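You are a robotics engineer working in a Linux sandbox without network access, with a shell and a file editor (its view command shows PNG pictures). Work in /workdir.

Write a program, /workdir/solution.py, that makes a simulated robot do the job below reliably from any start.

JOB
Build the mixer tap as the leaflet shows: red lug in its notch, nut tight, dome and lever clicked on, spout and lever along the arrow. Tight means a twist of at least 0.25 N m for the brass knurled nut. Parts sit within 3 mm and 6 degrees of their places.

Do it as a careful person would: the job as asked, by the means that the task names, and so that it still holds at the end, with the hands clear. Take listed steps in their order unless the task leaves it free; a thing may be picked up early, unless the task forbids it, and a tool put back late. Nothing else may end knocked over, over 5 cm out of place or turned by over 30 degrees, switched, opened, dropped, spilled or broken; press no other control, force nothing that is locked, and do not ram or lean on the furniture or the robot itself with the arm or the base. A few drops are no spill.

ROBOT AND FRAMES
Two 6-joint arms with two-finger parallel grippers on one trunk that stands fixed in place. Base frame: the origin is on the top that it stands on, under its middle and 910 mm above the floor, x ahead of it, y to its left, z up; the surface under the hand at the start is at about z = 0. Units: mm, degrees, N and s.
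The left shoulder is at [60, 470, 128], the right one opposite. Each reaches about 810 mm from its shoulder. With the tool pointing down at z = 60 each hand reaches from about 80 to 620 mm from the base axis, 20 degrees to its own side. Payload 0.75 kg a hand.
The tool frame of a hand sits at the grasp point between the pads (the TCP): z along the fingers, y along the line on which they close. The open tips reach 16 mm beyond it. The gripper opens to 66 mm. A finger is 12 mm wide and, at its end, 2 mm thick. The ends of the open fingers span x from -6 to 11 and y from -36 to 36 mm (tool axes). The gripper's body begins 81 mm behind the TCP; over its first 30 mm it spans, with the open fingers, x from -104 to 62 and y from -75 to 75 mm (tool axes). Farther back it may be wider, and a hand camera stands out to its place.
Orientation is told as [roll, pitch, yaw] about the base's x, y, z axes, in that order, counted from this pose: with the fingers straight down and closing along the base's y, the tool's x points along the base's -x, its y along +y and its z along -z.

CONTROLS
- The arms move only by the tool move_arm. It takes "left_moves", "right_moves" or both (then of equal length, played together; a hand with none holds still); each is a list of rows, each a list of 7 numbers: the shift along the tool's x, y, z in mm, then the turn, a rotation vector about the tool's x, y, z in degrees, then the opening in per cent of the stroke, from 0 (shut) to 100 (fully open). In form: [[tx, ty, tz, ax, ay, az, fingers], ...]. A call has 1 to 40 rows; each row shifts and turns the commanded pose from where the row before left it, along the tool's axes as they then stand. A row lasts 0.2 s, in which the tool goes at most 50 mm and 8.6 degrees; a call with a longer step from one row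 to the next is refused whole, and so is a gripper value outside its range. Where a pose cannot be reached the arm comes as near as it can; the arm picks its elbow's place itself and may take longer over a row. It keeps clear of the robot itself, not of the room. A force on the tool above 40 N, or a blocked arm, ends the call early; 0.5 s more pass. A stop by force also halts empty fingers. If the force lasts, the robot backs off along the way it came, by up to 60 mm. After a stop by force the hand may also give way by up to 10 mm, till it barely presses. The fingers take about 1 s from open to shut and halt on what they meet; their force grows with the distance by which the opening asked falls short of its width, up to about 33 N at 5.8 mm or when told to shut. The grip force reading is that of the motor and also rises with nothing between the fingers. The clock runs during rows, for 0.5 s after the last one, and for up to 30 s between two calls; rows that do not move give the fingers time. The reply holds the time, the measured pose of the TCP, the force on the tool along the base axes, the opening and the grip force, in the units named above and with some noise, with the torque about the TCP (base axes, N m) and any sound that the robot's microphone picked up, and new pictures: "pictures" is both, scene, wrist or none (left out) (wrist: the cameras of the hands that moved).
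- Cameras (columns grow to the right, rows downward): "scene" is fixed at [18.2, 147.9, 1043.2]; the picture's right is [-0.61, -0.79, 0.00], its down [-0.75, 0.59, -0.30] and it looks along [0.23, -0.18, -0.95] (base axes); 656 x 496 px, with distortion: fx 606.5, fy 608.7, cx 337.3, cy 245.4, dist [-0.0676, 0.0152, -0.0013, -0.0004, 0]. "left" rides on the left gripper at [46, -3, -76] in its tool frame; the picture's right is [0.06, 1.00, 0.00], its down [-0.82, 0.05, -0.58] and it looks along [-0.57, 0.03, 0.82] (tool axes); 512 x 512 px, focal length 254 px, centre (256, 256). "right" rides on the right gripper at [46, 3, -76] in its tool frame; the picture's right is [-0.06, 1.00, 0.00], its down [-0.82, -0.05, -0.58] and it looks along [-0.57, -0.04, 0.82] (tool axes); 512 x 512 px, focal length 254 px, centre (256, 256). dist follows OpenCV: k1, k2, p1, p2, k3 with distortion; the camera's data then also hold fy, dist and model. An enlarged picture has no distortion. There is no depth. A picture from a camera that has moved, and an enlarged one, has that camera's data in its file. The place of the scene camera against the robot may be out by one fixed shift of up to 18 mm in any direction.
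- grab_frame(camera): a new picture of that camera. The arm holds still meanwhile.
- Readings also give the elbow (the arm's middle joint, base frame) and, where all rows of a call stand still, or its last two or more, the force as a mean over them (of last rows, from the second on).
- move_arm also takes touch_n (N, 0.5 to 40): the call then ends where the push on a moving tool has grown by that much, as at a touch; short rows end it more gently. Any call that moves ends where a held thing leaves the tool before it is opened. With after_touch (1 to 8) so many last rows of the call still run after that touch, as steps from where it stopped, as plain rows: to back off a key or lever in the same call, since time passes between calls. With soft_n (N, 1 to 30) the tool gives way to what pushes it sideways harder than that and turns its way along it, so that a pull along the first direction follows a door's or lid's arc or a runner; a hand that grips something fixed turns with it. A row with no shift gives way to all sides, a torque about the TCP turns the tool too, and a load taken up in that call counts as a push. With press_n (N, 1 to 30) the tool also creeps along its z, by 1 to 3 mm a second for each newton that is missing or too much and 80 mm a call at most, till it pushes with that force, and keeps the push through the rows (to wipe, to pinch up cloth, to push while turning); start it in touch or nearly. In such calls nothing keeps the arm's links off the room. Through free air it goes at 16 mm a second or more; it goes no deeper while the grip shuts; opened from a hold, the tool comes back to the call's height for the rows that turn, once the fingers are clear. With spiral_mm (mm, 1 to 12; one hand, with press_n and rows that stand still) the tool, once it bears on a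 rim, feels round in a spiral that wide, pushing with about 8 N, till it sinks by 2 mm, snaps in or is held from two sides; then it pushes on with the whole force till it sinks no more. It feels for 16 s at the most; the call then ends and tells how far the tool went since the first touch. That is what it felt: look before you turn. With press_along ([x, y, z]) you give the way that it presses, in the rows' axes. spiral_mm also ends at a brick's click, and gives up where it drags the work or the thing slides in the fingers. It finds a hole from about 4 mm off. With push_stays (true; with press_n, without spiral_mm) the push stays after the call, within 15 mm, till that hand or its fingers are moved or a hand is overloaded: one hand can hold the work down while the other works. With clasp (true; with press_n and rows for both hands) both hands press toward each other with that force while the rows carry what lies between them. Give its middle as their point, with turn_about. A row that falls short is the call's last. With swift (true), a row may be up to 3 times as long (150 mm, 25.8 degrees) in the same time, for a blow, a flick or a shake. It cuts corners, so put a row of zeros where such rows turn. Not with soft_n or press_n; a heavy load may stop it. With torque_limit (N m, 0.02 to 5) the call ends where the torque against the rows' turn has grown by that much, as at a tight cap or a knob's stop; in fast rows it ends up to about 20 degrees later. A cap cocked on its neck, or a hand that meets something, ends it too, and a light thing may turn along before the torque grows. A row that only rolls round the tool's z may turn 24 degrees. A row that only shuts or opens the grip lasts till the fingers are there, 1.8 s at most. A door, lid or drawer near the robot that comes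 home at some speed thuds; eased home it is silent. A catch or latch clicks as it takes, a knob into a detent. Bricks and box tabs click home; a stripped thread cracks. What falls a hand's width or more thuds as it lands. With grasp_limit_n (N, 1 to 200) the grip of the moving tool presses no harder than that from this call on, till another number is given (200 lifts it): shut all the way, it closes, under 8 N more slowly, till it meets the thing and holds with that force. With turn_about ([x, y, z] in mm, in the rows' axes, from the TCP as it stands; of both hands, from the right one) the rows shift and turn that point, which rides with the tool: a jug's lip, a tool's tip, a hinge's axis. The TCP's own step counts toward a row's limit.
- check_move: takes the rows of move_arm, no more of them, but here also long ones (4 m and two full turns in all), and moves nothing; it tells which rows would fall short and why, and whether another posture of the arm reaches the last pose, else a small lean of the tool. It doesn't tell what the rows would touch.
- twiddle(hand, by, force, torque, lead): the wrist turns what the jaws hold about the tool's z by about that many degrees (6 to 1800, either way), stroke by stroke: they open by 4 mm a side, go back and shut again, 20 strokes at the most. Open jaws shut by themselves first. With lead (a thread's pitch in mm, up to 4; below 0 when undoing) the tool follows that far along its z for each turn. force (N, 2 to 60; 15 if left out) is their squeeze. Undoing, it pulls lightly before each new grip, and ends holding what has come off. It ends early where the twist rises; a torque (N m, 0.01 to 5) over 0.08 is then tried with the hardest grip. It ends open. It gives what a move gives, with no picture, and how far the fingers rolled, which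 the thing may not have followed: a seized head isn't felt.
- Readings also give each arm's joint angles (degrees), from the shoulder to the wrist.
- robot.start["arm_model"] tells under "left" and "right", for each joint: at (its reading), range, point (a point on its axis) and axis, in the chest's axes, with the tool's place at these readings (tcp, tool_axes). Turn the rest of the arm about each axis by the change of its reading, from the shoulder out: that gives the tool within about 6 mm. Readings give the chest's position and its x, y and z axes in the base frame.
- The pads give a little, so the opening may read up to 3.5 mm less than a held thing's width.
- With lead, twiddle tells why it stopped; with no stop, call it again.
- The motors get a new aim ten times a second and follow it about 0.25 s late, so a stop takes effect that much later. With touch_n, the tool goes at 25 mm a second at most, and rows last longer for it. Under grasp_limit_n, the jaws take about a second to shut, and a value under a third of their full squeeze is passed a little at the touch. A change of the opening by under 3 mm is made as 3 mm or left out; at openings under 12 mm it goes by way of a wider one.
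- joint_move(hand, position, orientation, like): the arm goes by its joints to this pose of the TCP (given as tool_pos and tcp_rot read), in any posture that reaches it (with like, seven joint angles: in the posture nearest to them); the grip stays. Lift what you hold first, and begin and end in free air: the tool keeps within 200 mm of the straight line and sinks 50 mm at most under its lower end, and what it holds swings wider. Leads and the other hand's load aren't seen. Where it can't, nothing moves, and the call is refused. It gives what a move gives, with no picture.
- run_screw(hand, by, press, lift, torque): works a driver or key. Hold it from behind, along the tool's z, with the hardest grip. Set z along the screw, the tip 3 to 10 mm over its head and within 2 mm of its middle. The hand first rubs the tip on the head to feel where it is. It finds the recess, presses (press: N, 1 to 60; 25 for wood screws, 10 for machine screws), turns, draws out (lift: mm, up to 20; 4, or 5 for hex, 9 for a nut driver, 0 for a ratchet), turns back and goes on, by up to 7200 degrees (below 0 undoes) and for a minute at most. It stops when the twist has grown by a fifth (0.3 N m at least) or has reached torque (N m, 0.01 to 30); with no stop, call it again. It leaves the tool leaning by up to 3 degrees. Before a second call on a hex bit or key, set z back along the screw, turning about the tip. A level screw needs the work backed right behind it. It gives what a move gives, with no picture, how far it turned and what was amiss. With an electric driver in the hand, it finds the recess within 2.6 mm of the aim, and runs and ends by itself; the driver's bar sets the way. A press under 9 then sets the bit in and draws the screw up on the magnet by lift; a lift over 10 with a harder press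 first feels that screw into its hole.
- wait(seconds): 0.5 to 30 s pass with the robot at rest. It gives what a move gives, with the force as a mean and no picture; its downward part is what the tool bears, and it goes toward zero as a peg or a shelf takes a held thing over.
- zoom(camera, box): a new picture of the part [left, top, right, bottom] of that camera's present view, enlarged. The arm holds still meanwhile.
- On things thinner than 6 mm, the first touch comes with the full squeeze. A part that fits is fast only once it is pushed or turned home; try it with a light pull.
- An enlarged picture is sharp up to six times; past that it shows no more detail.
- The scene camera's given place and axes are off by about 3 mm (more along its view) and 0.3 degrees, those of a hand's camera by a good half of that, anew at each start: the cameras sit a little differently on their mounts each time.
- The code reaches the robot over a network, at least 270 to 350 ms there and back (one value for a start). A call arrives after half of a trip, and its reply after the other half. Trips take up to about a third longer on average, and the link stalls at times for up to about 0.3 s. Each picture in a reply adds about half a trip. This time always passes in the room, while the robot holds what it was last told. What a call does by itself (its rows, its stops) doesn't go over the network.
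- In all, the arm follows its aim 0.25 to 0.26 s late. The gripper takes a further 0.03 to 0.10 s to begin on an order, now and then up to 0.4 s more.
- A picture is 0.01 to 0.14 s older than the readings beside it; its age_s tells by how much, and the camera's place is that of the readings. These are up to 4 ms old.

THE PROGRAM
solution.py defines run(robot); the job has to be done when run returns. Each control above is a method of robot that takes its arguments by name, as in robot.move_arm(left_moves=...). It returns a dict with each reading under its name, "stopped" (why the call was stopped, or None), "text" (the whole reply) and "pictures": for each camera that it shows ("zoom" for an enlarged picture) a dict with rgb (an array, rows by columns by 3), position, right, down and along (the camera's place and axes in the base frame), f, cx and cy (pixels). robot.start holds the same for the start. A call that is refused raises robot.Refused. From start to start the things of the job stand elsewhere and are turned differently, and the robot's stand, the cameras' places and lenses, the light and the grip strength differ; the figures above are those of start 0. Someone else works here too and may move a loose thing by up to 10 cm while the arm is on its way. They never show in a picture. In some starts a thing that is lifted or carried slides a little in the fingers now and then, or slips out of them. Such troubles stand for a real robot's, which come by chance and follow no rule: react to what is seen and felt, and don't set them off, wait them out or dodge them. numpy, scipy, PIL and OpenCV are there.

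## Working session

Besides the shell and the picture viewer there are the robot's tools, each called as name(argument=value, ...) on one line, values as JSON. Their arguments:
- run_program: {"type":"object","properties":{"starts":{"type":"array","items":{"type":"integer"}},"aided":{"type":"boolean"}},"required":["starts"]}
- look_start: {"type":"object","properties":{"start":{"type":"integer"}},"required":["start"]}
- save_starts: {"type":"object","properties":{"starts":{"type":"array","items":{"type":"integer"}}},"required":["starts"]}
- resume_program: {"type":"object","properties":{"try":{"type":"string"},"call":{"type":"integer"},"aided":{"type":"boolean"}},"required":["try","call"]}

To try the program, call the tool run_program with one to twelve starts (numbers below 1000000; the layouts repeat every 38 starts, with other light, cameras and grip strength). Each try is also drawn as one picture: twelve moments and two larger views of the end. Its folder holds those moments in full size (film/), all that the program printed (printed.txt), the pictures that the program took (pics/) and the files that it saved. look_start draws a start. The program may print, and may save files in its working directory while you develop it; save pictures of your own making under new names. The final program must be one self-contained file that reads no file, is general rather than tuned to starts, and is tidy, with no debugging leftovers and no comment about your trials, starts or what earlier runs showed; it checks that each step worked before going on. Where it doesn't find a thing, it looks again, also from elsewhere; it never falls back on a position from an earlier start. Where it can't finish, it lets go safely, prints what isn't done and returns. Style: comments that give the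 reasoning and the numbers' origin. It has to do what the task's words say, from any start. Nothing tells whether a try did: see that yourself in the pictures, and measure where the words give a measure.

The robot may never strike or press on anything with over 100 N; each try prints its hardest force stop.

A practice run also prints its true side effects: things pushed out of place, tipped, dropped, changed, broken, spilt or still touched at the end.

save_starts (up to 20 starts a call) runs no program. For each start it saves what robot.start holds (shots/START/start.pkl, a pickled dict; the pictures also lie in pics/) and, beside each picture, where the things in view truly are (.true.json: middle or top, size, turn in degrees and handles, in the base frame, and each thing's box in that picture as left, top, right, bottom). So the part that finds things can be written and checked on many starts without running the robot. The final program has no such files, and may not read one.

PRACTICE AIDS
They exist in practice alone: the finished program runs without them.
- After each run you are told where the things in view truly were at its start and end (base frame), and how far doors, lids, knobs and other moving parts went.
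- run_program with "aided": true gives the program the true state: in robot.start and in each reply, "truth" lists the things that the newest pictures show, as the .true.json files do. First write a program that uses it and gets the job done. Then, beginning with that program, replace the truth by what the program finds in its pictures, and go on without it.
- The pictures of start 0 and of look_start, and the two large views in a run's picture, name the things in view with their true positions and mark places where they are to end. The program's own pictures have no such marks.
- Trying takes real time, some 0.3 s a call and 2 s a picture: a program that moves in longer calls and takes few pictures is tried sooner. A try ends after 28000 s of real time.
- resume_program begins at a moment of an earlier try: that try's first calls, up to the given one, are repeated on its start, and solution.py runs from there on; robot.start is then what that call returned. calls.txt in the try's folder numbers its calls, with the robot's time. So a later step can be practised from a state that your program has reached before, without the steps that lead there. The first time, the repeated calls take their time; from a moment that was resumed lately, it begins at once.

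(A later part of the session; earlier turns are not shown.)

```bash
cd /workdir; sed -n 1,760p /tmp/final.py
```

```text
"""Builds the mixer tap: spout, cartridge, nut, dome and lever, in the leaflet's order.

Everything is found with the hand cameras, by fitting the edges of measured shapes to pictures.
The block, seen from several sides, first tells each arm's errors. Each part is then seen again in
the fingers and over the tap, lowered with a light push, and made fast: pushed until it clicks, or
turned until the twist is there. A look after every step decides on the next one.
"""
import copy
import itertools
import re
from collections import namedtuple

import cv2
import numpy as np
from scipy.optimize import least_squares
from scipy.spatial.distance import cdist
from scipy.spatial.transform import Rotation

# ---------------------------------------------------------------------------------------------
# Poses: 4 x 4 matrices, millimetres and degrees
# ---------------------------------------------------------------------------------------------
X, Y, Z = np.eye(3)


def unit(v):
    v = np.asarray(v, float)
    return v / np.maximum(np.linalg.norm(v, axis=-1, keepdims=True), 1e-12)


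def frame(origin=(0, 0, 0), axes=None):
    pose = np.eye(4)
    pose[:3, 3] = origin
    if axes is not None:
        pose[:3, :3] = axes
    return pose


def shift(x=0.0, y=0.0, z=0.0):
    return frame((x, y, z))


def turn(axis, degrees=1.0):
    """Turn about an axis through the origin; the axis's length scales the angle."""
    return frame(axes=Rotation.from_rotvec(np.multiply(axis, degrees), degrees=True).as_matrix())


def inv(pose):
    return frame(-pose[:3, :3].T @ pose[:3, 3], pose[:3, :3].T)


def carry(pose, points):
    return np.asarray(points, float) @ pose[:3, :3].T + pose[:3, 3]


def rotvec(pose):
    return Rotation.from_matrix(pose[:3, :3]).as_rotvec(degrees=True)


def twist(six):
    """Pose of a shift (first three numbers) and a rotation vector (last three)."""
    return frame(six[:3]) @ turn(six[3:])


def untwist(pose):
    return np.r_[pose[:3, 3], rotvec(pose)]


def wrap(degrees):
    return (degrees + 180.0) % 360.0 - 180.0


def bearing(v):
    return np.degrees(np.arctan2(v[1], v[0]))


def heading(degrees):
    return np.array([np.cos(np.radians(degrees)), np.sin(np.radians(degrees)), 0.0])


def angle_between(a, b):
    return np.degrees(np.arccos(np.clip(unit(a) @ unit(b), -1, 1)))


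def frame_zx(origin, z, x):
    """Frame with this z axis whose x axis comes as near to the given one as it can."""
    z = unit(z)
    y = unit(np.cross(z, x))
    return frame(origin, np.column_stack([np.cross(y, z), y, z]))


def tilt(pose):
    return angle_between(pose[:3, 2], Z)


def yaw(pose):
    return bearing(pose[:3, 0])


# ---------------------------------------------------------------------------------------------
# Shapes: they tell which edges a camera sees, and which lines of sight they block
# ---------------------------------------------------------------------------------------------
SKIN = 0.3  # solids are thinned by this much, so that they do not hide their own edges


def _span(start, along, low, high):
    """Stretch of t in which start + t * along lies between low and high."""
    along = np.where(np.abs(along) < 1e-9, 1e-9, along)
    a, b = (low - start) / along, (high - start) / along
    return np.minimum(a, b), np.maximum(a, b)


def _span_round(start, along, radius):
    """Stretch of t in which the line lies within the radius of the z axis."""
    a = np.maximum((along[:, :2] ** 2).sum(1), 1e-12)
    b = (start[:, :2] * along[:, :2]).sum(1)
    disc = b * b - a * ((start[:, :2] ** 2).sum(1) - radius ** 2)
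    root = np.sqrt(np.maximum(disc, 0))
    return np.where(disc > 0, (-b - root) / a, 9.0), np.where(disc > 0, (-b + root) / a, -9.0)


def _outside(excess):
    """Signed distance to a solid, from how far a point lies beyond each pair of its faces."""
    return np.linalg.norm(np.maximum(excess, 0), axis=-1) + np.minimum(excess.max(-1), 0)


def _line(a, b, step):
    n = max(1, int(round(np.linalg.norm(b - a) / step)))
    return a + np.outer((np.arange(n) + 0.5) / n, b - a), np.tile(unit(b - a), (n, 1))


class Lathe:
    """Body of revolution about z. The outer and inner walls are rows of (radius, z, weight)
    from the foot up; the weight tells how surely the crease at that place shows in a picture."""

    def __init__(self, outer, inner=(), at=None, outline=1.0):
        self.at = np.eye(4) if at is None else at
        self.outline = outline
        outer, inner = np.array(outer, float), np.array(inner, float).reshape(-1, 3)
        if not len(inner):
            inner = np.array([(0, outer[0, 1], 0), (0, outer[-1, 1], 0)])
        self.walls = len(outer) - 1
        self.loop = np.vstack([outer, inner[::-1]])
        run = np.roll(self.loop[:, :2], -1, 0) - self.loop[:, :2]
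        self.normals = unit(np.column_stack([run[:, 1], -run[:, 0]]))
        levels = np.unique(self.loop[:, 1])
        self.rings = []
        for low, high in zip(levels, levels[1:]):
            ends = [low + 1e-3, high - 1e-3]
            self.rings.append((low + SKIN, high - SKIN,
                               np.interp(ends, inner[:, 1], inner[:, 0], 0, 0).max(),
                               np.interp(ends, outer[:, 1], outer[:, 0]).min()))

    def edges(self, eye, step):
        for i, (r, z, weight) in enumerate(self.loop):
            if r == 0:
                continue
            n = max(12, int(2 * np.pi * r / step))
            phi = (np.arange(n) + 0.5) * 2 * np.pi / n
            out = np.column_stack([np.cos(phi), np.sin(phi), np.zeros(n)])
            points = r * out + z * Z
            before, after = (((nr * out + nz * Z) * (eye - points)).sum(1) > 0
                             for nr, nz in self.normals[[i - 1, i]])
            weights = np.where(before & after, weight,
                               np.where(before | after, max(weight, self.outline / 2), 0))
            yield points, np.cross(Z, out), weights
            nr, nz = self.normals[i]
            if i < self.walls and nr > 0.1:
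                graze = (nr * r + nz * (z - eye[2])) / (nr * max(np.hypot(*eye[:2]), 1e-6))
                r2, z2 = self.loop[i + 1, :2]
                if abs(graze) < 1 and abs(z2 - z) > step / 2:
                    for sign in (1, -1):
                        side = heading(bearing(eye) + sign * np.degrees(np.arccos(graze)))
                        points, tangents = _line(r * side + z * Z, r2 * side + z2 * Z, step)
                        yield points, tangents, np.full(len(points), self.outline)

    def hides(self, points, eye):
        along = eye - points
        hidden = np.zeros(len(points), bool)
        for low, high, bore, radius in self.rings:
            if high > low:
                a, b = _span(points[:, 2], along[:, 2], low, high)
                c, d = _span_round(points, along, radius - SKIN)
                a, b = np.maximum(np.maximum(a, c), 0), np.minimum(np.minimum(b, d), 1)
                c, d = _span_round(points, along, bore + SKIN if bore else 0)
                hidden |= (a < b) & ((a < c) | (b > d))
        return hidden

    def distance(self, points):
        low, high = self.loop[:, 1].min(), self.loop[:, 1].max()
        return _outside(np.stack([np.hypot(points[..., 0], points[..., 1]) - self.loop[:, 0].max(),
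                                  np.abs(points[..., 2] - (low + high) / 2) - (high - low) / 2], -1))

    def skin(self):
        radii, levels = self.loop[:self.walls + 1, :2].T
        return [np.interp(z, levels, radii) * heading(a) + z * Z for a in range(0, 360, 45)
                for z in np.linspace(levels[0], levels[-1], 2 + int(np.ptp(levels) / 35))]


class Box:
    """Box between two corners."""

    def __init__(self, low, high, weight=1.0, at=None):
        self.at = np.eye(4) if at is None else at
        self.corners, self.weight = np.array([low, high], float), weight

    def edges(self, eye, step):
        facing = np.array([eye < self.corners[0], eye > self.corners[1]])
        for k in range(3):
            i, j = (k + 1) % 3, (k + 2) % 3
            for si, sj in ((0, 0), (0, 1), (1, 0), (1, 1)):
                if facing[si, i] or facing[sj, j]:
                    ends = self.corners.copy()
                    ends[:, i], ends[:, j] = self.corners[si, i], self.corners[sj, j]
                    points, tangents = _line(*ends, step)
                    crease = facing[si, i] and facing[sj, j]
                    yield points, tangents, np.full(len(points), self.weight * (1 - 0.3 * crease))

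    def hides(self, points, eye):
        a, b = _span(points, eye - points, self.corners[0] + SKIN, self.corners[1] - SKIN)
        return np.maximum(a.max(1), 0) < np.minimum(b.min(1), 1)

    def distance(self, points):
        return _outside(np.abs(points - self.corners.mean(0)) - np.ptp(self.corners, axis=0) / 2)

    def skin(self):
        return list(itertools.product(*self.corners.T))


class Wire:
    """A chain of edges that hides nothing. With a face, it is a mark seen from that side only."""

    def __init__(self, corners, weight=1.0, face=None):
        self.at = np.eye(4)
        self.corners, self.weight, self.face = np.array(corners, float), weight, face

    def edges(self, eye, step):
        if self.face is None or (eye - self.corners[0]) @ self.face > 0:
            for a, b in zip(self.corners, self.corners[1:]):
                points, tangents = _line(a, b, step)
                yield points, tangents, np.full(len(points), self.weight)

    def hides(self, points, eye):
        return np.zeros(len(points), bool)

    def distance(self, points):
        return np.full(points.shape[:-1], np.inf)

    def skin(self):
        return list(self.corners[:1])


def placed(shapes, pose):
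    """The same shapes, set at this pose."""
    shapes = [copy.copy(shape) for shape in shapes]
    for shape in shapes:
        shape.at = pose @ shape.at
    return shapes


def skin_of(shapes):
    """Some points all over the surface."""
    return np.vstack([carry(shape.at, shape.skin()) for shape in shapes])


def clear_of(shapes, points):
    """Each point's distance from the nearest of the shapes; below 0 inside."""
    return np.min([shape.distance(carry(inv(shape.at), points)) for shape in shapes], 0)


def hidden_by(shapes, points, eye):
    hidden = np.zeros(len(points), bool)
    for shape in shapes:
        back = inv(shape.at)
        hidden |= shape.hides(carry(back, points), carry(back, eye))
    return hidden


def seen_edges(shapes, eye, step):
    """Points on the edges that are seen from the eye, with their tangents, their weights and the
    numbers of their shapes."""
    found = [(carry(shape.at, p), t @ shape.at[:3, :3].T, w, np.full(len(w), k))
             for k, shape in enumerate(shapes) for p, t, w in shape.edges(carry(inv(shape.at), eye), step)]
    points, tangents, weights, owners = (np.concatenate(part) for part in zip(*found))
    keep = weights > 0
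    keep[keep] = ~hidden_by(shapes, points[keep], eye)
    return points[keep], tangents[keep], weights[keep], owners[keep]


# ---------------------------------------------------------------------------------------------
# Pictures, and fitting a shape's edges to them
# ---------------------------------------------------------------------------------------------
def sample(image, pixels):
    """Image values at pixel coordinates; a pixel's middle is half a unit from its corner."""
    at = (pixels - 0.5).astype(np.float32)
    return cv2.remap(image, at[..., 0], at[..., 1], cv2.INTER_LINEAR,
                     borderMode=cv2.BORDER_REPLICATE)


class View:
    """A pinhole picture. pose is the camera's (x right, y down, z ahead); free marks the pixels
    that the fingers do not cover."""

    def __init__(self, picture, pose=None):
        self.rgb, self.f = picture["rgb"], float(picture["f"])
        self.centre = np.array([picture["cx"], picture["cy"]], float)
        self.size = np.array(self.rgb.shape[1::-1])
        self.pose = pose if pose is not None else frame_zx(
            picture["position"], picture["along"], picture["right"])
        self.free = np.ones(self.rgb.shape[:2], np.uint8)
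        self.slopes = {}

    def project(self, points):
        local = carry(inv(self.pose), points)
        return self.centre + self.f * local[..., :2] / np.maximum(local[..., 2:], 1.0)

    def rays(self, pixels):
        flat = (np.asarray(pixels, float) - self.centre) / self.f
        return np.concatenate([flat, np.ones_like(flat[..., :1])], -1) @ self.pose[:3, :3].T

    def on_level(self, pixels, z):
        rays = self.rays(pixels)
        return self.pose[:3, 3] + rays * (z - self.pose[2, 3]) / np.minimum(rays[..., 2:], -1e-3)

    def shows(self, pixels):
        at = np.clip(pixels, 0, self.size - 1).astype(int)
        inside = ((pixels > 2) & (pixels < self.size - 2)).all(-1)
        return inside & (self.free[at[..., 1], at[..., 0]] > 0)

    def without(self, shapes):
        """The same picture with these placed shapes masked, 4 mm generous."""
        view = copy.copy(self)
        view.free = self.free.copy()
        for shape in shapes:
            points = (skin_of([shape])[:, None] + 4 * np.vstack([np.eye(3), -np.eye(3)])).reshape(-1, 3)
            if carry(inv(self.pose), points)[:, 2].min() > 20:
                cv2.fillConvexPoly(view.free, cv2.convexHull(self.project(points).astype(np.int32)), 0)
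        return view

    def slope(self, blur):
        """Gradients of the logarithm of each colour: alike in light and in shadow. The 25 grey
        levels added keep the grain of dark places small. They are kept in thousandths."""
        if blur not in self.slopes:
            smooth = cv2.GaussianBlur(np.log(self.rgb.astype(np.float32) + 25), (0, 0), blur)
            self.slopes[blur] = [np.round(cv2.Sobel(smooth, -1, k, 1 - k, scale=2500 * blur / 8)).astype(np.int16)
                                 for k in (1, 0)]
        return self.slopes[blur]

    def edge_evidence(self, pixels, normals, blur):
        """0 to 1: how clearly an edge runs across these normals. The steps in the wood's grain
        are about 0.02 to 0.05 in the logarithm, those at a part's rim mostly over 0.15."""
        gx, gy = (sample(g, pixels) / np.float32(1000) for g in self.slope(blur))
        nx, ny = normals[..., :1], normals[..., 1:]
        across, along = (np.sqrt((g ** 2).mean(-1)) for g in (gx * nx + gy * ny, gx * ny - gy * nx))
        step = np.maximum(across - 1.5 * along, 0)
        return step, step ** 2 / (step ** 2 + 0.09 ** 2)


class Fit:
    """A fitted pose; the share of the edges in view that was found (score; weakest is that of the
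    shape that fits worst); their length (seen, mm) and their share of all edges that face the
    cameras (shown); and the covariance of a shift and turn in the shapes' own axes."""

    def __init__(self, pose, score=0.0, weakest=0.0, seen=0.0, shown=0.0, cov=None):
        self.pose, self.score, self.weakest, self.seen = pose, score, weakest, seen
< truncated lines 365-478 >
...d(model["tcp"], chest) - wrist)
        self.crank = angle_between(elbow - self.shoulder, Z) * np.sign(
            np.cross(Z, elbow - self.shoulder) @ model["axis"][1]) - model["at"][1]
        self.sense = np.sign(model["axis"][0][2])
        self.limits = np.array(model["range"], float)[self.MOVING].T

    def joints(self, q):
        """Elbow, wrist and the tool's pose."""
        plane = _about(2, self.sense * q[0])
        elbow = self.shoulder + self.upper * (plane @ _about(1, q[1] + self.crank))[:, 2]
        fore = plane @ _about(1, q[1] + q[2] - 90)
        wrist = elbow + self.fore * fore[:, 0]
        axes = fore @ _about(0, self.sense * q[3]) @ _about(1, q[4]) @ _about(0, self.sense * q[5])
        return elbow, wrist, frame(wrist + self.hand * axes[:, 0], axes @ WRIST_TO_TOOL)

    def tool(self, q):
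        return self.joints(q)[2]

    def solve(self, pose, near=None):
        """Joint angles for a pose, limits aside, or None beyond reach. The wrist bends downward,
        unless angles are given to stay near to."""
        out = pose[:3, 3] - self.hand * pose[:3, 2] - self.shoulder
        span = np.linalg.norm(out)
        if not abs(self.upper - self.fore) + 1 < span < self.upper + self.fore - 1:
            return None
        lift = np.arccos((span ** 2 + self.upper ** 2 - self.fore ** 2) / (2 * span * self.upper))
        bend = np.arccos((span ** 2 - self.upper ** 2 - self.fore ** 2) / (2 * self.fore * self.upper))
        lean = angle_between(out, Z) - np.degrees(lift)
        q = np.array([self.sense * bearing(out), lean - self.crank, np.degrees(bend) + self.crank])
        rest = (_about(2, bearing(out)) @ _about(1, q[1] + q[2] - 90)).T @ pose[:3, :3] @ WRIST_TO_TOOL.T
        ways = [np.r_[q, self.sense * bearing((-s * rest[2, 0], s * rest[1, 0])),
                      s * angle_between(rest[:, 0], X),
                      self.sense * bearing((s * rest[0, 2], s * rest[0, 1]))] for s in (1, -1)]
        if near is None:
            return ways[0]
        return min((near + wrap(way - near) for way in ways), key=lambda way: np.abs(way - near).sum())

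    def margin(self, q):
        """Degrees to the nearest joint limit."""
        return -1.0 if q is None else min((q - self.limits[0]).min(), (self.limits[1] - q).min())


def steps_along(poses, speed, spin):
    """Shifts and turns, as move_arm takes them, that lead through the poses in straight lines."""
    steps = []
    for a, b in zip(poses, poses[1:]):
        way = untwist(inv(a) @ b)
        n = int(max(np.linalg.norm(way[:3]) / speed, np.linalg.norm(way[3:]) / spin)) + 1
        steps += [np.r_[carry(turn(way[3:], -k / n), way[:3]), way[3:]] / n for k in range(n)]
    return steps


def finger_edges(gap):
    """Outline of the fingers as the hand's camera sees it, in the tool's axes. The corners were
    triangulated from pictures at several openings."""
    wires = []
    for side in (1, -1):
        back, nose, tip, heel, root = [(x, side * (gap / 2 + y), z) for x, y, z in (
            (19.5, 25.9, -39), (8.25, 1.9, 16), (8.25, 0, 15.9), (-1.5, 0, 15.8), (-27.5, 7.9, -55))]
        wires += [Wire([back, nose]), Wire([tip, heel], 2.0), Wire([heel, root])]
    return wires


class Trouble(Exception):
    """A step has gone wrong; it may be tried again."""


class Missing(Trouble):
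    """The thing of this name is not where it should be."""


class Lost(Exception):
    """The job cannot go on."""


class Hand:
    """One arm with its gripper and camera. All poses are true ones: the joints' zero errors and
    the camera's seat, once measured, are applied to the readings and taken off the commands."""

    # A joint stays behind its command, by friction. These degrees are a good half of what small
    # moves show: the rest creeps away, and too much would make the corrections overshoot.
    DRAG = np.array([0.08, 0.38, 0.22, 0.05, 0.08, 0.05])

    def __init__(self, robot, name):
        self.robot, self.name = robot, name
        self.side = 1 if name == "left" else -1
        self.links = Linkage(robot.start["arm_model"][name], robot.start["chest position"][2] * Z)
        self.park = self.links.solve(shift(300, 470 * self.side, 300) @ DOWN)
        self.zero = np.zeros(6)
        self.lag = np.zeros(6)
        self.opening = STROKE
        self.load = None  # name of the part in the fingers
        self.hold = None  # its pose in the tool's axes
        self.grasp = None  # how it was taken
        self.snaps = 0  # how many were heard so far
        self.barred = []  # poses that this arm has failed to get to
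        self.read(robot.start)
        # The camera's place as the task gives it. A picture's stated pose is this one, carried by
        # the readings, plus a fixed error; so a picture also tells the readings of its moment.
        self.nominal = frame_zx((46.46, -2.78 * self.side, -76.1),
                                (-0.574, 0.0343 * self.side, 0.8181), (0.0597 * self.side, 0.9982, 0))
        self.mount = self.nominal
        stated = View(robot.start["pictures"][name]).pose
        carried = self.links.tool(self.q) @ self.nominal
        self.stated_error = carried[:3, 3] - stated[:3, 3], carried[:3, :3] @ stated[:3, :3].T

    def read(self, reply):
        self.reply = reply
        self.gap = reply[self.name + "_finger_gap"]
        self.force = np.array(reply.get(self.name + "_mean force", reply[self.name + "_force"]))
        self.torque = np.array(reply[self.name + "_wrist_torque"])
        self.snaps += bool(re.search("heard:.*(snap|click)", reply["text"]))
        axes = Rotation.from_euler("xyz", reply[self.name + "_tcp_rot"], degrees=True).as_matrix()
        self.q = np.array(reply[self.name + "_joint angles"])[Linkage.MOVING]
        self._refine(frame(reply[self.name + "_tool_pos"], axes) @ DOWN)

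    def _refine(self, pose):
        """The pose is read more finely than the joints (0.1 degree is 0.7 mm at arm's length)."""
        q = self.links.solve(pose, self.q)
        if q is not None and np.abs(q - self.q).max() < 2:
            self.q = q

    @property
    def joints(self):
        return self.q + self.zero

    @property
    def pose(self):
        return self.links.tool(self.joints)

    def move(self, steps, **options):
        """Rows of shifts and turns, at the present opening. Gives the reason of a stop, or None."""
        rows = np.column_stack([steps, np.full(len(steps), 100 * self.opening / STROKE)])
        for part in np.array_split(rows, (len(rows) + 39) // 40):
            self.read(self.robot.move_arm(**{self.name + "_moves": part.tolist()}, **options))
            if self.reply["stopped"]:
                self.lag = np.zeros(6)
                return self.reply["stopped"]
        return None

    def follow(self, path, speed=35.0, spin=8.0, drag=DRAG, **options):
        """Go through these joint angles, speed mm and spin degrees a row at most. Each joint is
        told to go on by its drag. Gives True where a limit among the options ended the move."""
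        here, lag, aims = self.q, self.lag, [self.q + self.lag]
        for q in path:
            way = q - self.zero - here
            lag = np.where(np.abs(way) > 0.07, np.sign(way) * drag, lag)
            here = q - self.zero
            aims.append(here + lag)
        steps = steps_along([self.links.tool(q) for q in aims], speed, spin)
        stopped = self.move(steps + [np.zeros(6)], **options)
        if stopped and not (options and "grew" in stopped):
            raise Trouble(stopped)
        if not stopped:
            self.lag = np.clip(aims[-1] - self.q, -self.DRAG, self.DRAG)
        goal = self.links.tool(path[-1])
        if "out of reach" in self.reply["text"] and np.linalg.norm(untwist(inv(goal) @ self.pose)) > 6:
            self.barred.append(goal)
            raise Trouble("the robot keeps its arm from going there")
        return bool(stopped)

    def line(self, goal, speed=10.0, **options):
        """Go to a pose in a straight line."""
        path = straight(self.links, self.joints, goal, speed, speed / 3)
        if path is None:
            raise Trouble("a pose is out of reach")
        return self.follow(path, speed * 1.6, min(speed / 2, 8), **options)

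    def settle(self, goal, within=1.0, point=(0, 0, 0)):
        """Correct by the readings until a point that rides with the tool is where the goal has
        it. Height counts a third. The joints move in steps of up to 1 mm, so it may take tries.
        A force beyond the joints' friction means that something is in the way."""
        for _ in range(8):
            miss = np.r_[(carry(self.pose, point) - carry(goal, point)) * [1, 1, 0.33],
                         0.7 * rotvec(inv(goal) @ self.pose)]
            if np.linalg.norm(miss) < within or np.linalg.norm(self.force) > 20:
                break
            self.line(goal, 6.0)

    def rise(self, mm):
        """Straight up. A hand that has been pressing starts late, so the readings are checked."""
        goal = shift(z=mm) @ self.pose
        self.line(goal, 8)
        self.settle(goal, 2.5)

    def press(self, way, newtons, rows, turned=0.0, **options):
        """Push along a direction of the base frame, turning by so many degrees about it."""
        along = self.links.tool(self.q)[:3, :3].T @ way
        self.move([np.r_[0, 0, 0, along * turned / rows]] * rows, press_n=float(newtons),
                  press_along=along.tolist(), **options)
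        self.lag = np.zeros(6)

    def grip(self, opening):
        self.opening = opening
        if self.move(np.zeros((3, 6))):
            self.move(np.zeros((3, 6)))  # a stop by force halts the fingers, and takes the load off

    def look(self, points=None, border=6.0):
        """A picture; with points, an enlarged one that holds them and a border (mm) round them."""
        if points is None:
            return self.view(self.robot.grab_frame(camera=self.name)["pictures"][self.name])
        local = carry(inv(self.pose @ self.mount), points)
        local = np.vstack([local + border * way for way in (X, -X, Y, -Y, Z, -Z)])
        pixels = np.clip(256 + 254 * local[:, :2] / np.maximum(local[:, 2:], 20), 0, 512)
        half = int(np.clip(np.ptp(pixels, axis=0).max() / 2, 48, 256))
        u, v = np.clip((pixels.min(0) + pixels.max(0)) / 2, half, 512 - half).astype(int).tolist()
        box = [u - half, v - half, u + half, v + half]
        return self.view(self.robot.zoom(camera=self.name, box=box)["pictures"]["zoom"])

    def view(self, picture):
        stated = View(picture).pose
        offset, axes = self.stated_error
        self._refine(frame(stated[:3, 3] + offset, axes @ stated[:3, :3]) @ inv(self.nominal))
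        view = View(picture, self.pose @ self.mount)
        view.hand, view.q = self, self.q
        for side in (1, -1):
            # Each finger's outline, 2 mm generous, continued out of the picture.
            outline = [(x, side * (self.gap / 2 + y), z) for x, y, z in (
                (10, -2, 18), (21, 26, -37), (31, 26, -45), (31, 150, -45), (-60, 150, -70),
                (-60, 8, -70), (-28, 6, -55), (-3, -2, 17))]
            cv2.fillPoly(view.free, [view.project(carry(self.pose, outline)).astype(np.int32)], 0)
        return view


def straight(links, q, goal, speed, spin):
    """Joint angles along the straight line from the posture q to a pose, or None."""
    start = links.tool(q)
    way = untwist(inv(start) @ goal)
    n = int(max(np.linalg.norm(way[:3]) / speed, np.linalg.norm(way[3:]) / spin)) + 1
    path = [q]
    for k in range(1, n + 1):
        path.append(links.solve(start @ twist(way * k / n), path[-1]))
        if links.margin(path[-1]) < 0:
            return None
    return path[1:]


def swing(links, q, goal, speed=28.0, spin=7.0):
    """Joint angles of an even move of all joints, in steps that fit into one row each."""
    poses = [links.tool(q + (goal - q) * k / 8) for k in range(9)]
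    steps = np.array([untwist(inv(a) @ b) for a, b in zip(poses, poses[1:])])
    n = int(8.5 * max(np.linalg.norm(steps[:, :3], axis=1).max() / speed,
                      np.linalg.norm(steps[:, 3:], axis=1).max() / spin)) + 1
    return [q + (goal - q) * k / n for k in range(1, n + 1)]


# ---------------------------------------------------------------------------------------------
# The parts, as measured in enlarged pictures from several sides. Each has its origin in the
# middle of its underside and its z along the tap's axis; arrow, spout and blade point along x.
# ---------------------------------------------------------------------------------------------
def dot(x, y, z, radius):
    return Wire([(x, y, z) + radius * heading(a) for a in range(0, 361, 45)], 2.0, face=Z)


ARROW = [(x, y - 45.4, 0) for x, y in ((115.5, -3.8), (145, -3.8), (145, -13.7), (165.5, 0),
                                       (145, 13.7), (145, 3.8), (115.5, 3.8), (115.5, -3.8))]
TUBE = shift(26, 0, 28.3) @ turn(Y, 90 - 24.9)  # the spout's tube runs along this z
BLADE = shift(22, 0, 22.2) @ turn(Y, -12.1) @ shift(z=-2.6)  # the lever's blade runs along this x
NOZZLE = 185.3  # from the ring's axis
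SHEET = turn(Y, 28)  # the leaflet leans back
SHAPES = {
    # The block's origin is on its top, under the brass body; the notch looks along -y.
    "block": [Box((-60, -80, -36.5), (180, 80, 0)), Wire(ARROW, 1.5, face=Z),
              Lathe([(29, 0, .5), (29, 7.2, .7), (27.5, 8.6, .5), (22, 8.61, .5)]),
              Lathe([(22, 8.6, 0), (22, 16.6, .8), (22, 52.8, .8), (22, 64, .3), (21, 65, .5),
                     (21, 92.2, .7), (20.2, 93, .3)],
                    [(0, 8.6, 0), (0, 64.2, 0), (19, 64.21, .5), (19, 93, 1)])],
    "spout": [Lathe([(27.2, 0, 1), (27.2, 54, 1)], [(22.7, 0, 1.2), (22.7, 54, 1.2)], outline=.7),
              Lathe([(9.7, 0, 0), (9.7, 162, 0)], at=TUBE, outline=.7),
              Lathe([(11.4, 69.5, .8), (11.4, 77.2, .4), (12.7, 79.2, .4), (12.7, 112.7, .8),
                     (9.6, 115.7, .8)], at=shift(NOZZLE), outline=.7)],
    # Barrel with its blue foot, collar, square stem, red lug and the red stripe over it.
    "cartridge": [Lathe([(17.6, 0, .7), (17.6, 12, 1.5), (17.6, 39, .3), (16.6, 40, .3)]),
                  Lathe([(12.1, 40, .6), (12.1, 47.2, .3), (11.3, 48, .3)]),
                  Box((-4.5, -4.5, 48), (4.5, 4.5, 65.2), 1.2),
                  Box((-3.5, -21, 21.5), (3.5, -17, 27.8), 1.5),
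                  Box((-2, -17.9, 27.8), (2, -12, 40.3), 1.5)],
    "nut": [Lathe([(24.2, 0, 1), (24.35, 27.4, .6), (23.75, 28, 1)],
                  [(21.9, 0, 1), (21.9, 24.5, 0), (13.45, 24.51, .6), (13.45, 27.5, .7),
                   (13.95, 28, 1)], outline=.7)],
    "dome": [Lathe([(27.6, 0, .7), (27.5, 44, 0), (27.3, 46.2, 0), (23.5, 52.6, 0), (16.01, 54.5, 0)],
                   [(25.3, 0, 1), (25.3, 41.5, 0), (16, 49.5, .6), (16, 54.5, 1.5)], outline=.7)],
    "lever": [Lathe([(22.5, 0, .7), (22.5, 20.9, 1), (19.5, 24, .6)], outline=.4),
```

```bash
cd /workdir; sed -n 362,482p /tmp/final.py
```

```text
    def __init__(self, pose, score=0.0, weakest=0.0, seen=0.0, shown=0.0, cov=None):
        self.pose, self.score, self.weakest, self.seen = pose, score, weakest, seen
        self.cov = np.eye(6) * 1e4 if cov is None else cov
        # For ranking: a blade laid along some straight edge lacks its hub, a scrap in view says little.
        self.merit = np.sqrt(score * weakest * shown)


def _search_lines(shapes, pose, view, reach, step, others):
    """Edges that lie within reach (mm) to either side of the shape's edges. Gives their offsets
    (mm) and strengths, each line's weight, how a twist of the pose moves it, the size of a
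    pixel there and the number of its shape; and the weight of all lines, in view or not."""
    camera = inv(pose) @ view.pose
    eye = camera[:3, 3]
    points, tangents, weights, owners = seen_edges(shapes, eye, step)
    there = carry(pose, points)
    pixels = view.project(there)
    keep = view.shows(pixels) & ((points - eye) @ camera[:3, 2] > 20)
    keep &= ~hidden_by(others, there, view.pose[:3, 3])
    if keep.sum() < 4:
        return None
    across = np.cross(unit(points - eye), tangents)
    weights = weights * np.linalg.norm(across, axis=1)
    points, pixels, across = points[keep], pixels[keep], unit(across[keep])
    in_picture = across @ camera[:3, :2]
    scale = view.f / ((points - eye) @ camera[:3, 2]) / np.linalg.norm(in_picture, axis=1)
    normals = unit(in_picture)
    wide = max(reach * np.median(scale), 2.5)
    blur = 0.9 if wide < 14 else 1.6 if wide < 40 else 2.8
    gap = blur * 0.7
    offsets = np.arange(-np.ceil(wide / gap) - 1, np.ceil(wide / gap) + 2) * gap
    spots = pixels[:, None] + offsets[:, None] * normals[:, None]
    size, evidence = view.edge_evidence(spots, normals[:, None], blur)
    left, mid, right = size[:, :-2], size[:, 1:-1], size[:, 2:]
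    strength = evidence[:, 1:-1] * ((mid > left) & (mid >= right) & view.shows(spots[:, 1:-1]))
    peak = offsets[1:-1] + gap * np.clip(
        (right - left) / np.maximum(2 * (2 * mid - left - right), 1e-6), -0.5, 0.5)
    best = np.argsort(-strength, 1)[:, :5]
    moves = np.hstack([across, np.radians(np.cross(points, across))])
    return (np.take_along_axis(peak, best, 1) / scale[:, None],
            np.take_along_axis(strength, best, 1), weights[keep], moves, 1 / scale, owners[keep], weights)


def fit_shape(shapes, views, start, cov, reach=6.0, step=2.0, others=(), guesses=24, slack=0.12):
    """Fit the pose of the shapes to the views, from a start that is up to reach (mm) off.

    cov is the doubt in the start, as a covariance of a shift and turn in the shapes' axes.
    others are placed shapes that may stand in the way; slack (mm) is how far views may disagree.
    Each search line keeps several edges; many guesses settle among them, the best one goes on."""
    firm = np.linalg.inv(cov)
    random = np.random.default_rng(0)
    pose, result = start, Fit(start)
    reaches = [reach]
    while reaches[-1] > max(1.0, 4 * slack):
        reaches.append(reaches[-1] / 2.2)
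    for reach in reaches + reaches[-1:]:
        lines = [_search_lines(shapes, pose, view, reach, step, others) for view in views]
        lines = [found for found in lines if found is not None]
        if not lines:
            return Fit(pose)
        offset, strength, weight, moves, pixel, owner, whole = (np.concatenate(part) for part in zip(*lines))
        shown = weight.sum() / whole.sum() * len(lines) / len(views)
        # Errors are shared along an edge, so about 12 mm of it count as one measurement.
        weight = weight * step / 12.0
        pull = untwist(inv(pose) @ start)
        loose = firm + (moves.T * weight) @ moves / weight.sum() * 6 / (reach * 0.6) ** 2
        trials = random.multivariate_normal(np.zeros(6), np.linalg.inv(loose),
                                            guesses if reach > 1.0 else 1)
        trials[0] = 0
        for blur in np.geomspace(reach / 3, reach / 8, 6):
            sigma = np.hypot(np.hypot(blur, slack), 0.45 * pixel)
            miss = offset - (trials @ moves.T)[..., None]
            like = strength * np.exp(-0.5 * (miss / sigma[:, None]) ** 2)
            total = like.sum(-1)
            trust = weight / sigma ** 2 / (total + 0.3)
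            normal = (moves.T * (trust * total)[:, None]) @ moves + firm
            push = (trust * (like * miss).sum(-1)) @ moves + (pull - trials) @ firm
            merit = (np.log(np.minimum(total, 1) + 0.3) @ weight
                     - 0.5 * (((trials - pull) @ firm) * (trials - pull)).sum(1))
            trials = trials + np.linalg.solve(normal, push[..., None])[..., 0]
        best = np.argmax(merit)
        pose = pose @ twist(trials[best])
        found, lengths = (12.0 * np.bincount(owner, w) for w in (like[best].max(-1) * weight, weight))
        score = found.sum() / lengths.sum()
        weakest = np.min(found / np.maximum(lengths, 1), where=lengths > 80, initial=score)
        result = Fit(pose, score, weakest, lengths.sum(), shown, np.linalg.inv(normal[best]))
    return result


# ---------------------------------------------------------------------------------------------
# The arms
# ---------------------------------------------------------------------------------------------
DOWN = frame(axes=np.diag([-1.0, 1.0, -1.0]))  # the tool's axes at roll = pitch = yaw = 0
STROKE = 66.0
WRIST_TO_TOOL = np.array([[0.0, 0, 1], [0, 1, 0], [-1, 0, 0]])


def _about(k, degrees):
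    c, s = np.cos(np.radians(degrees)), np.sin(np.radians(degrees))
    i, j = (k + 1) % 3, (k + 2) % 3
    axes = np.eye(3)
    axes[i, i], axes[i, j], axes[j, i], axes[j, j] = c, -s, s, c
    return axes


class Linkage:
    """Kinematics of one arm, from the robot's arm model: waist, shoulder, elbow and a wrist
    whose three axes meet. The left arm's waist and rolls count the other way round."""

    MOVING = [0, 1, 3, 4, 5, 6]  # the model's third joint is fixed

    def __init__(self, model, chest):
        points = np.array(model["point"], float) + chest
        self.shoulder, elbow, wrist = points[1], points[3], points[5]
        self.upper = np.linalg.norm(elbow - self.shoulder)
        self.fore = np.linalg.norm(wrist - elbow)
        self.hand = np.linalg.norm(np.add(model["tcp"], chest) - wrist)
        self.crank = angle_between(elbow - self.shoulder, Z) * np.sign(
            np.cross(Z, elbow - self.shoulder) @ model["axis"][1]) - model["at"][1]
        self.sense = np.sign(model["axis"][0][2])
        self.limits = np.array(model["range"], float)[self.MOVING].T
```

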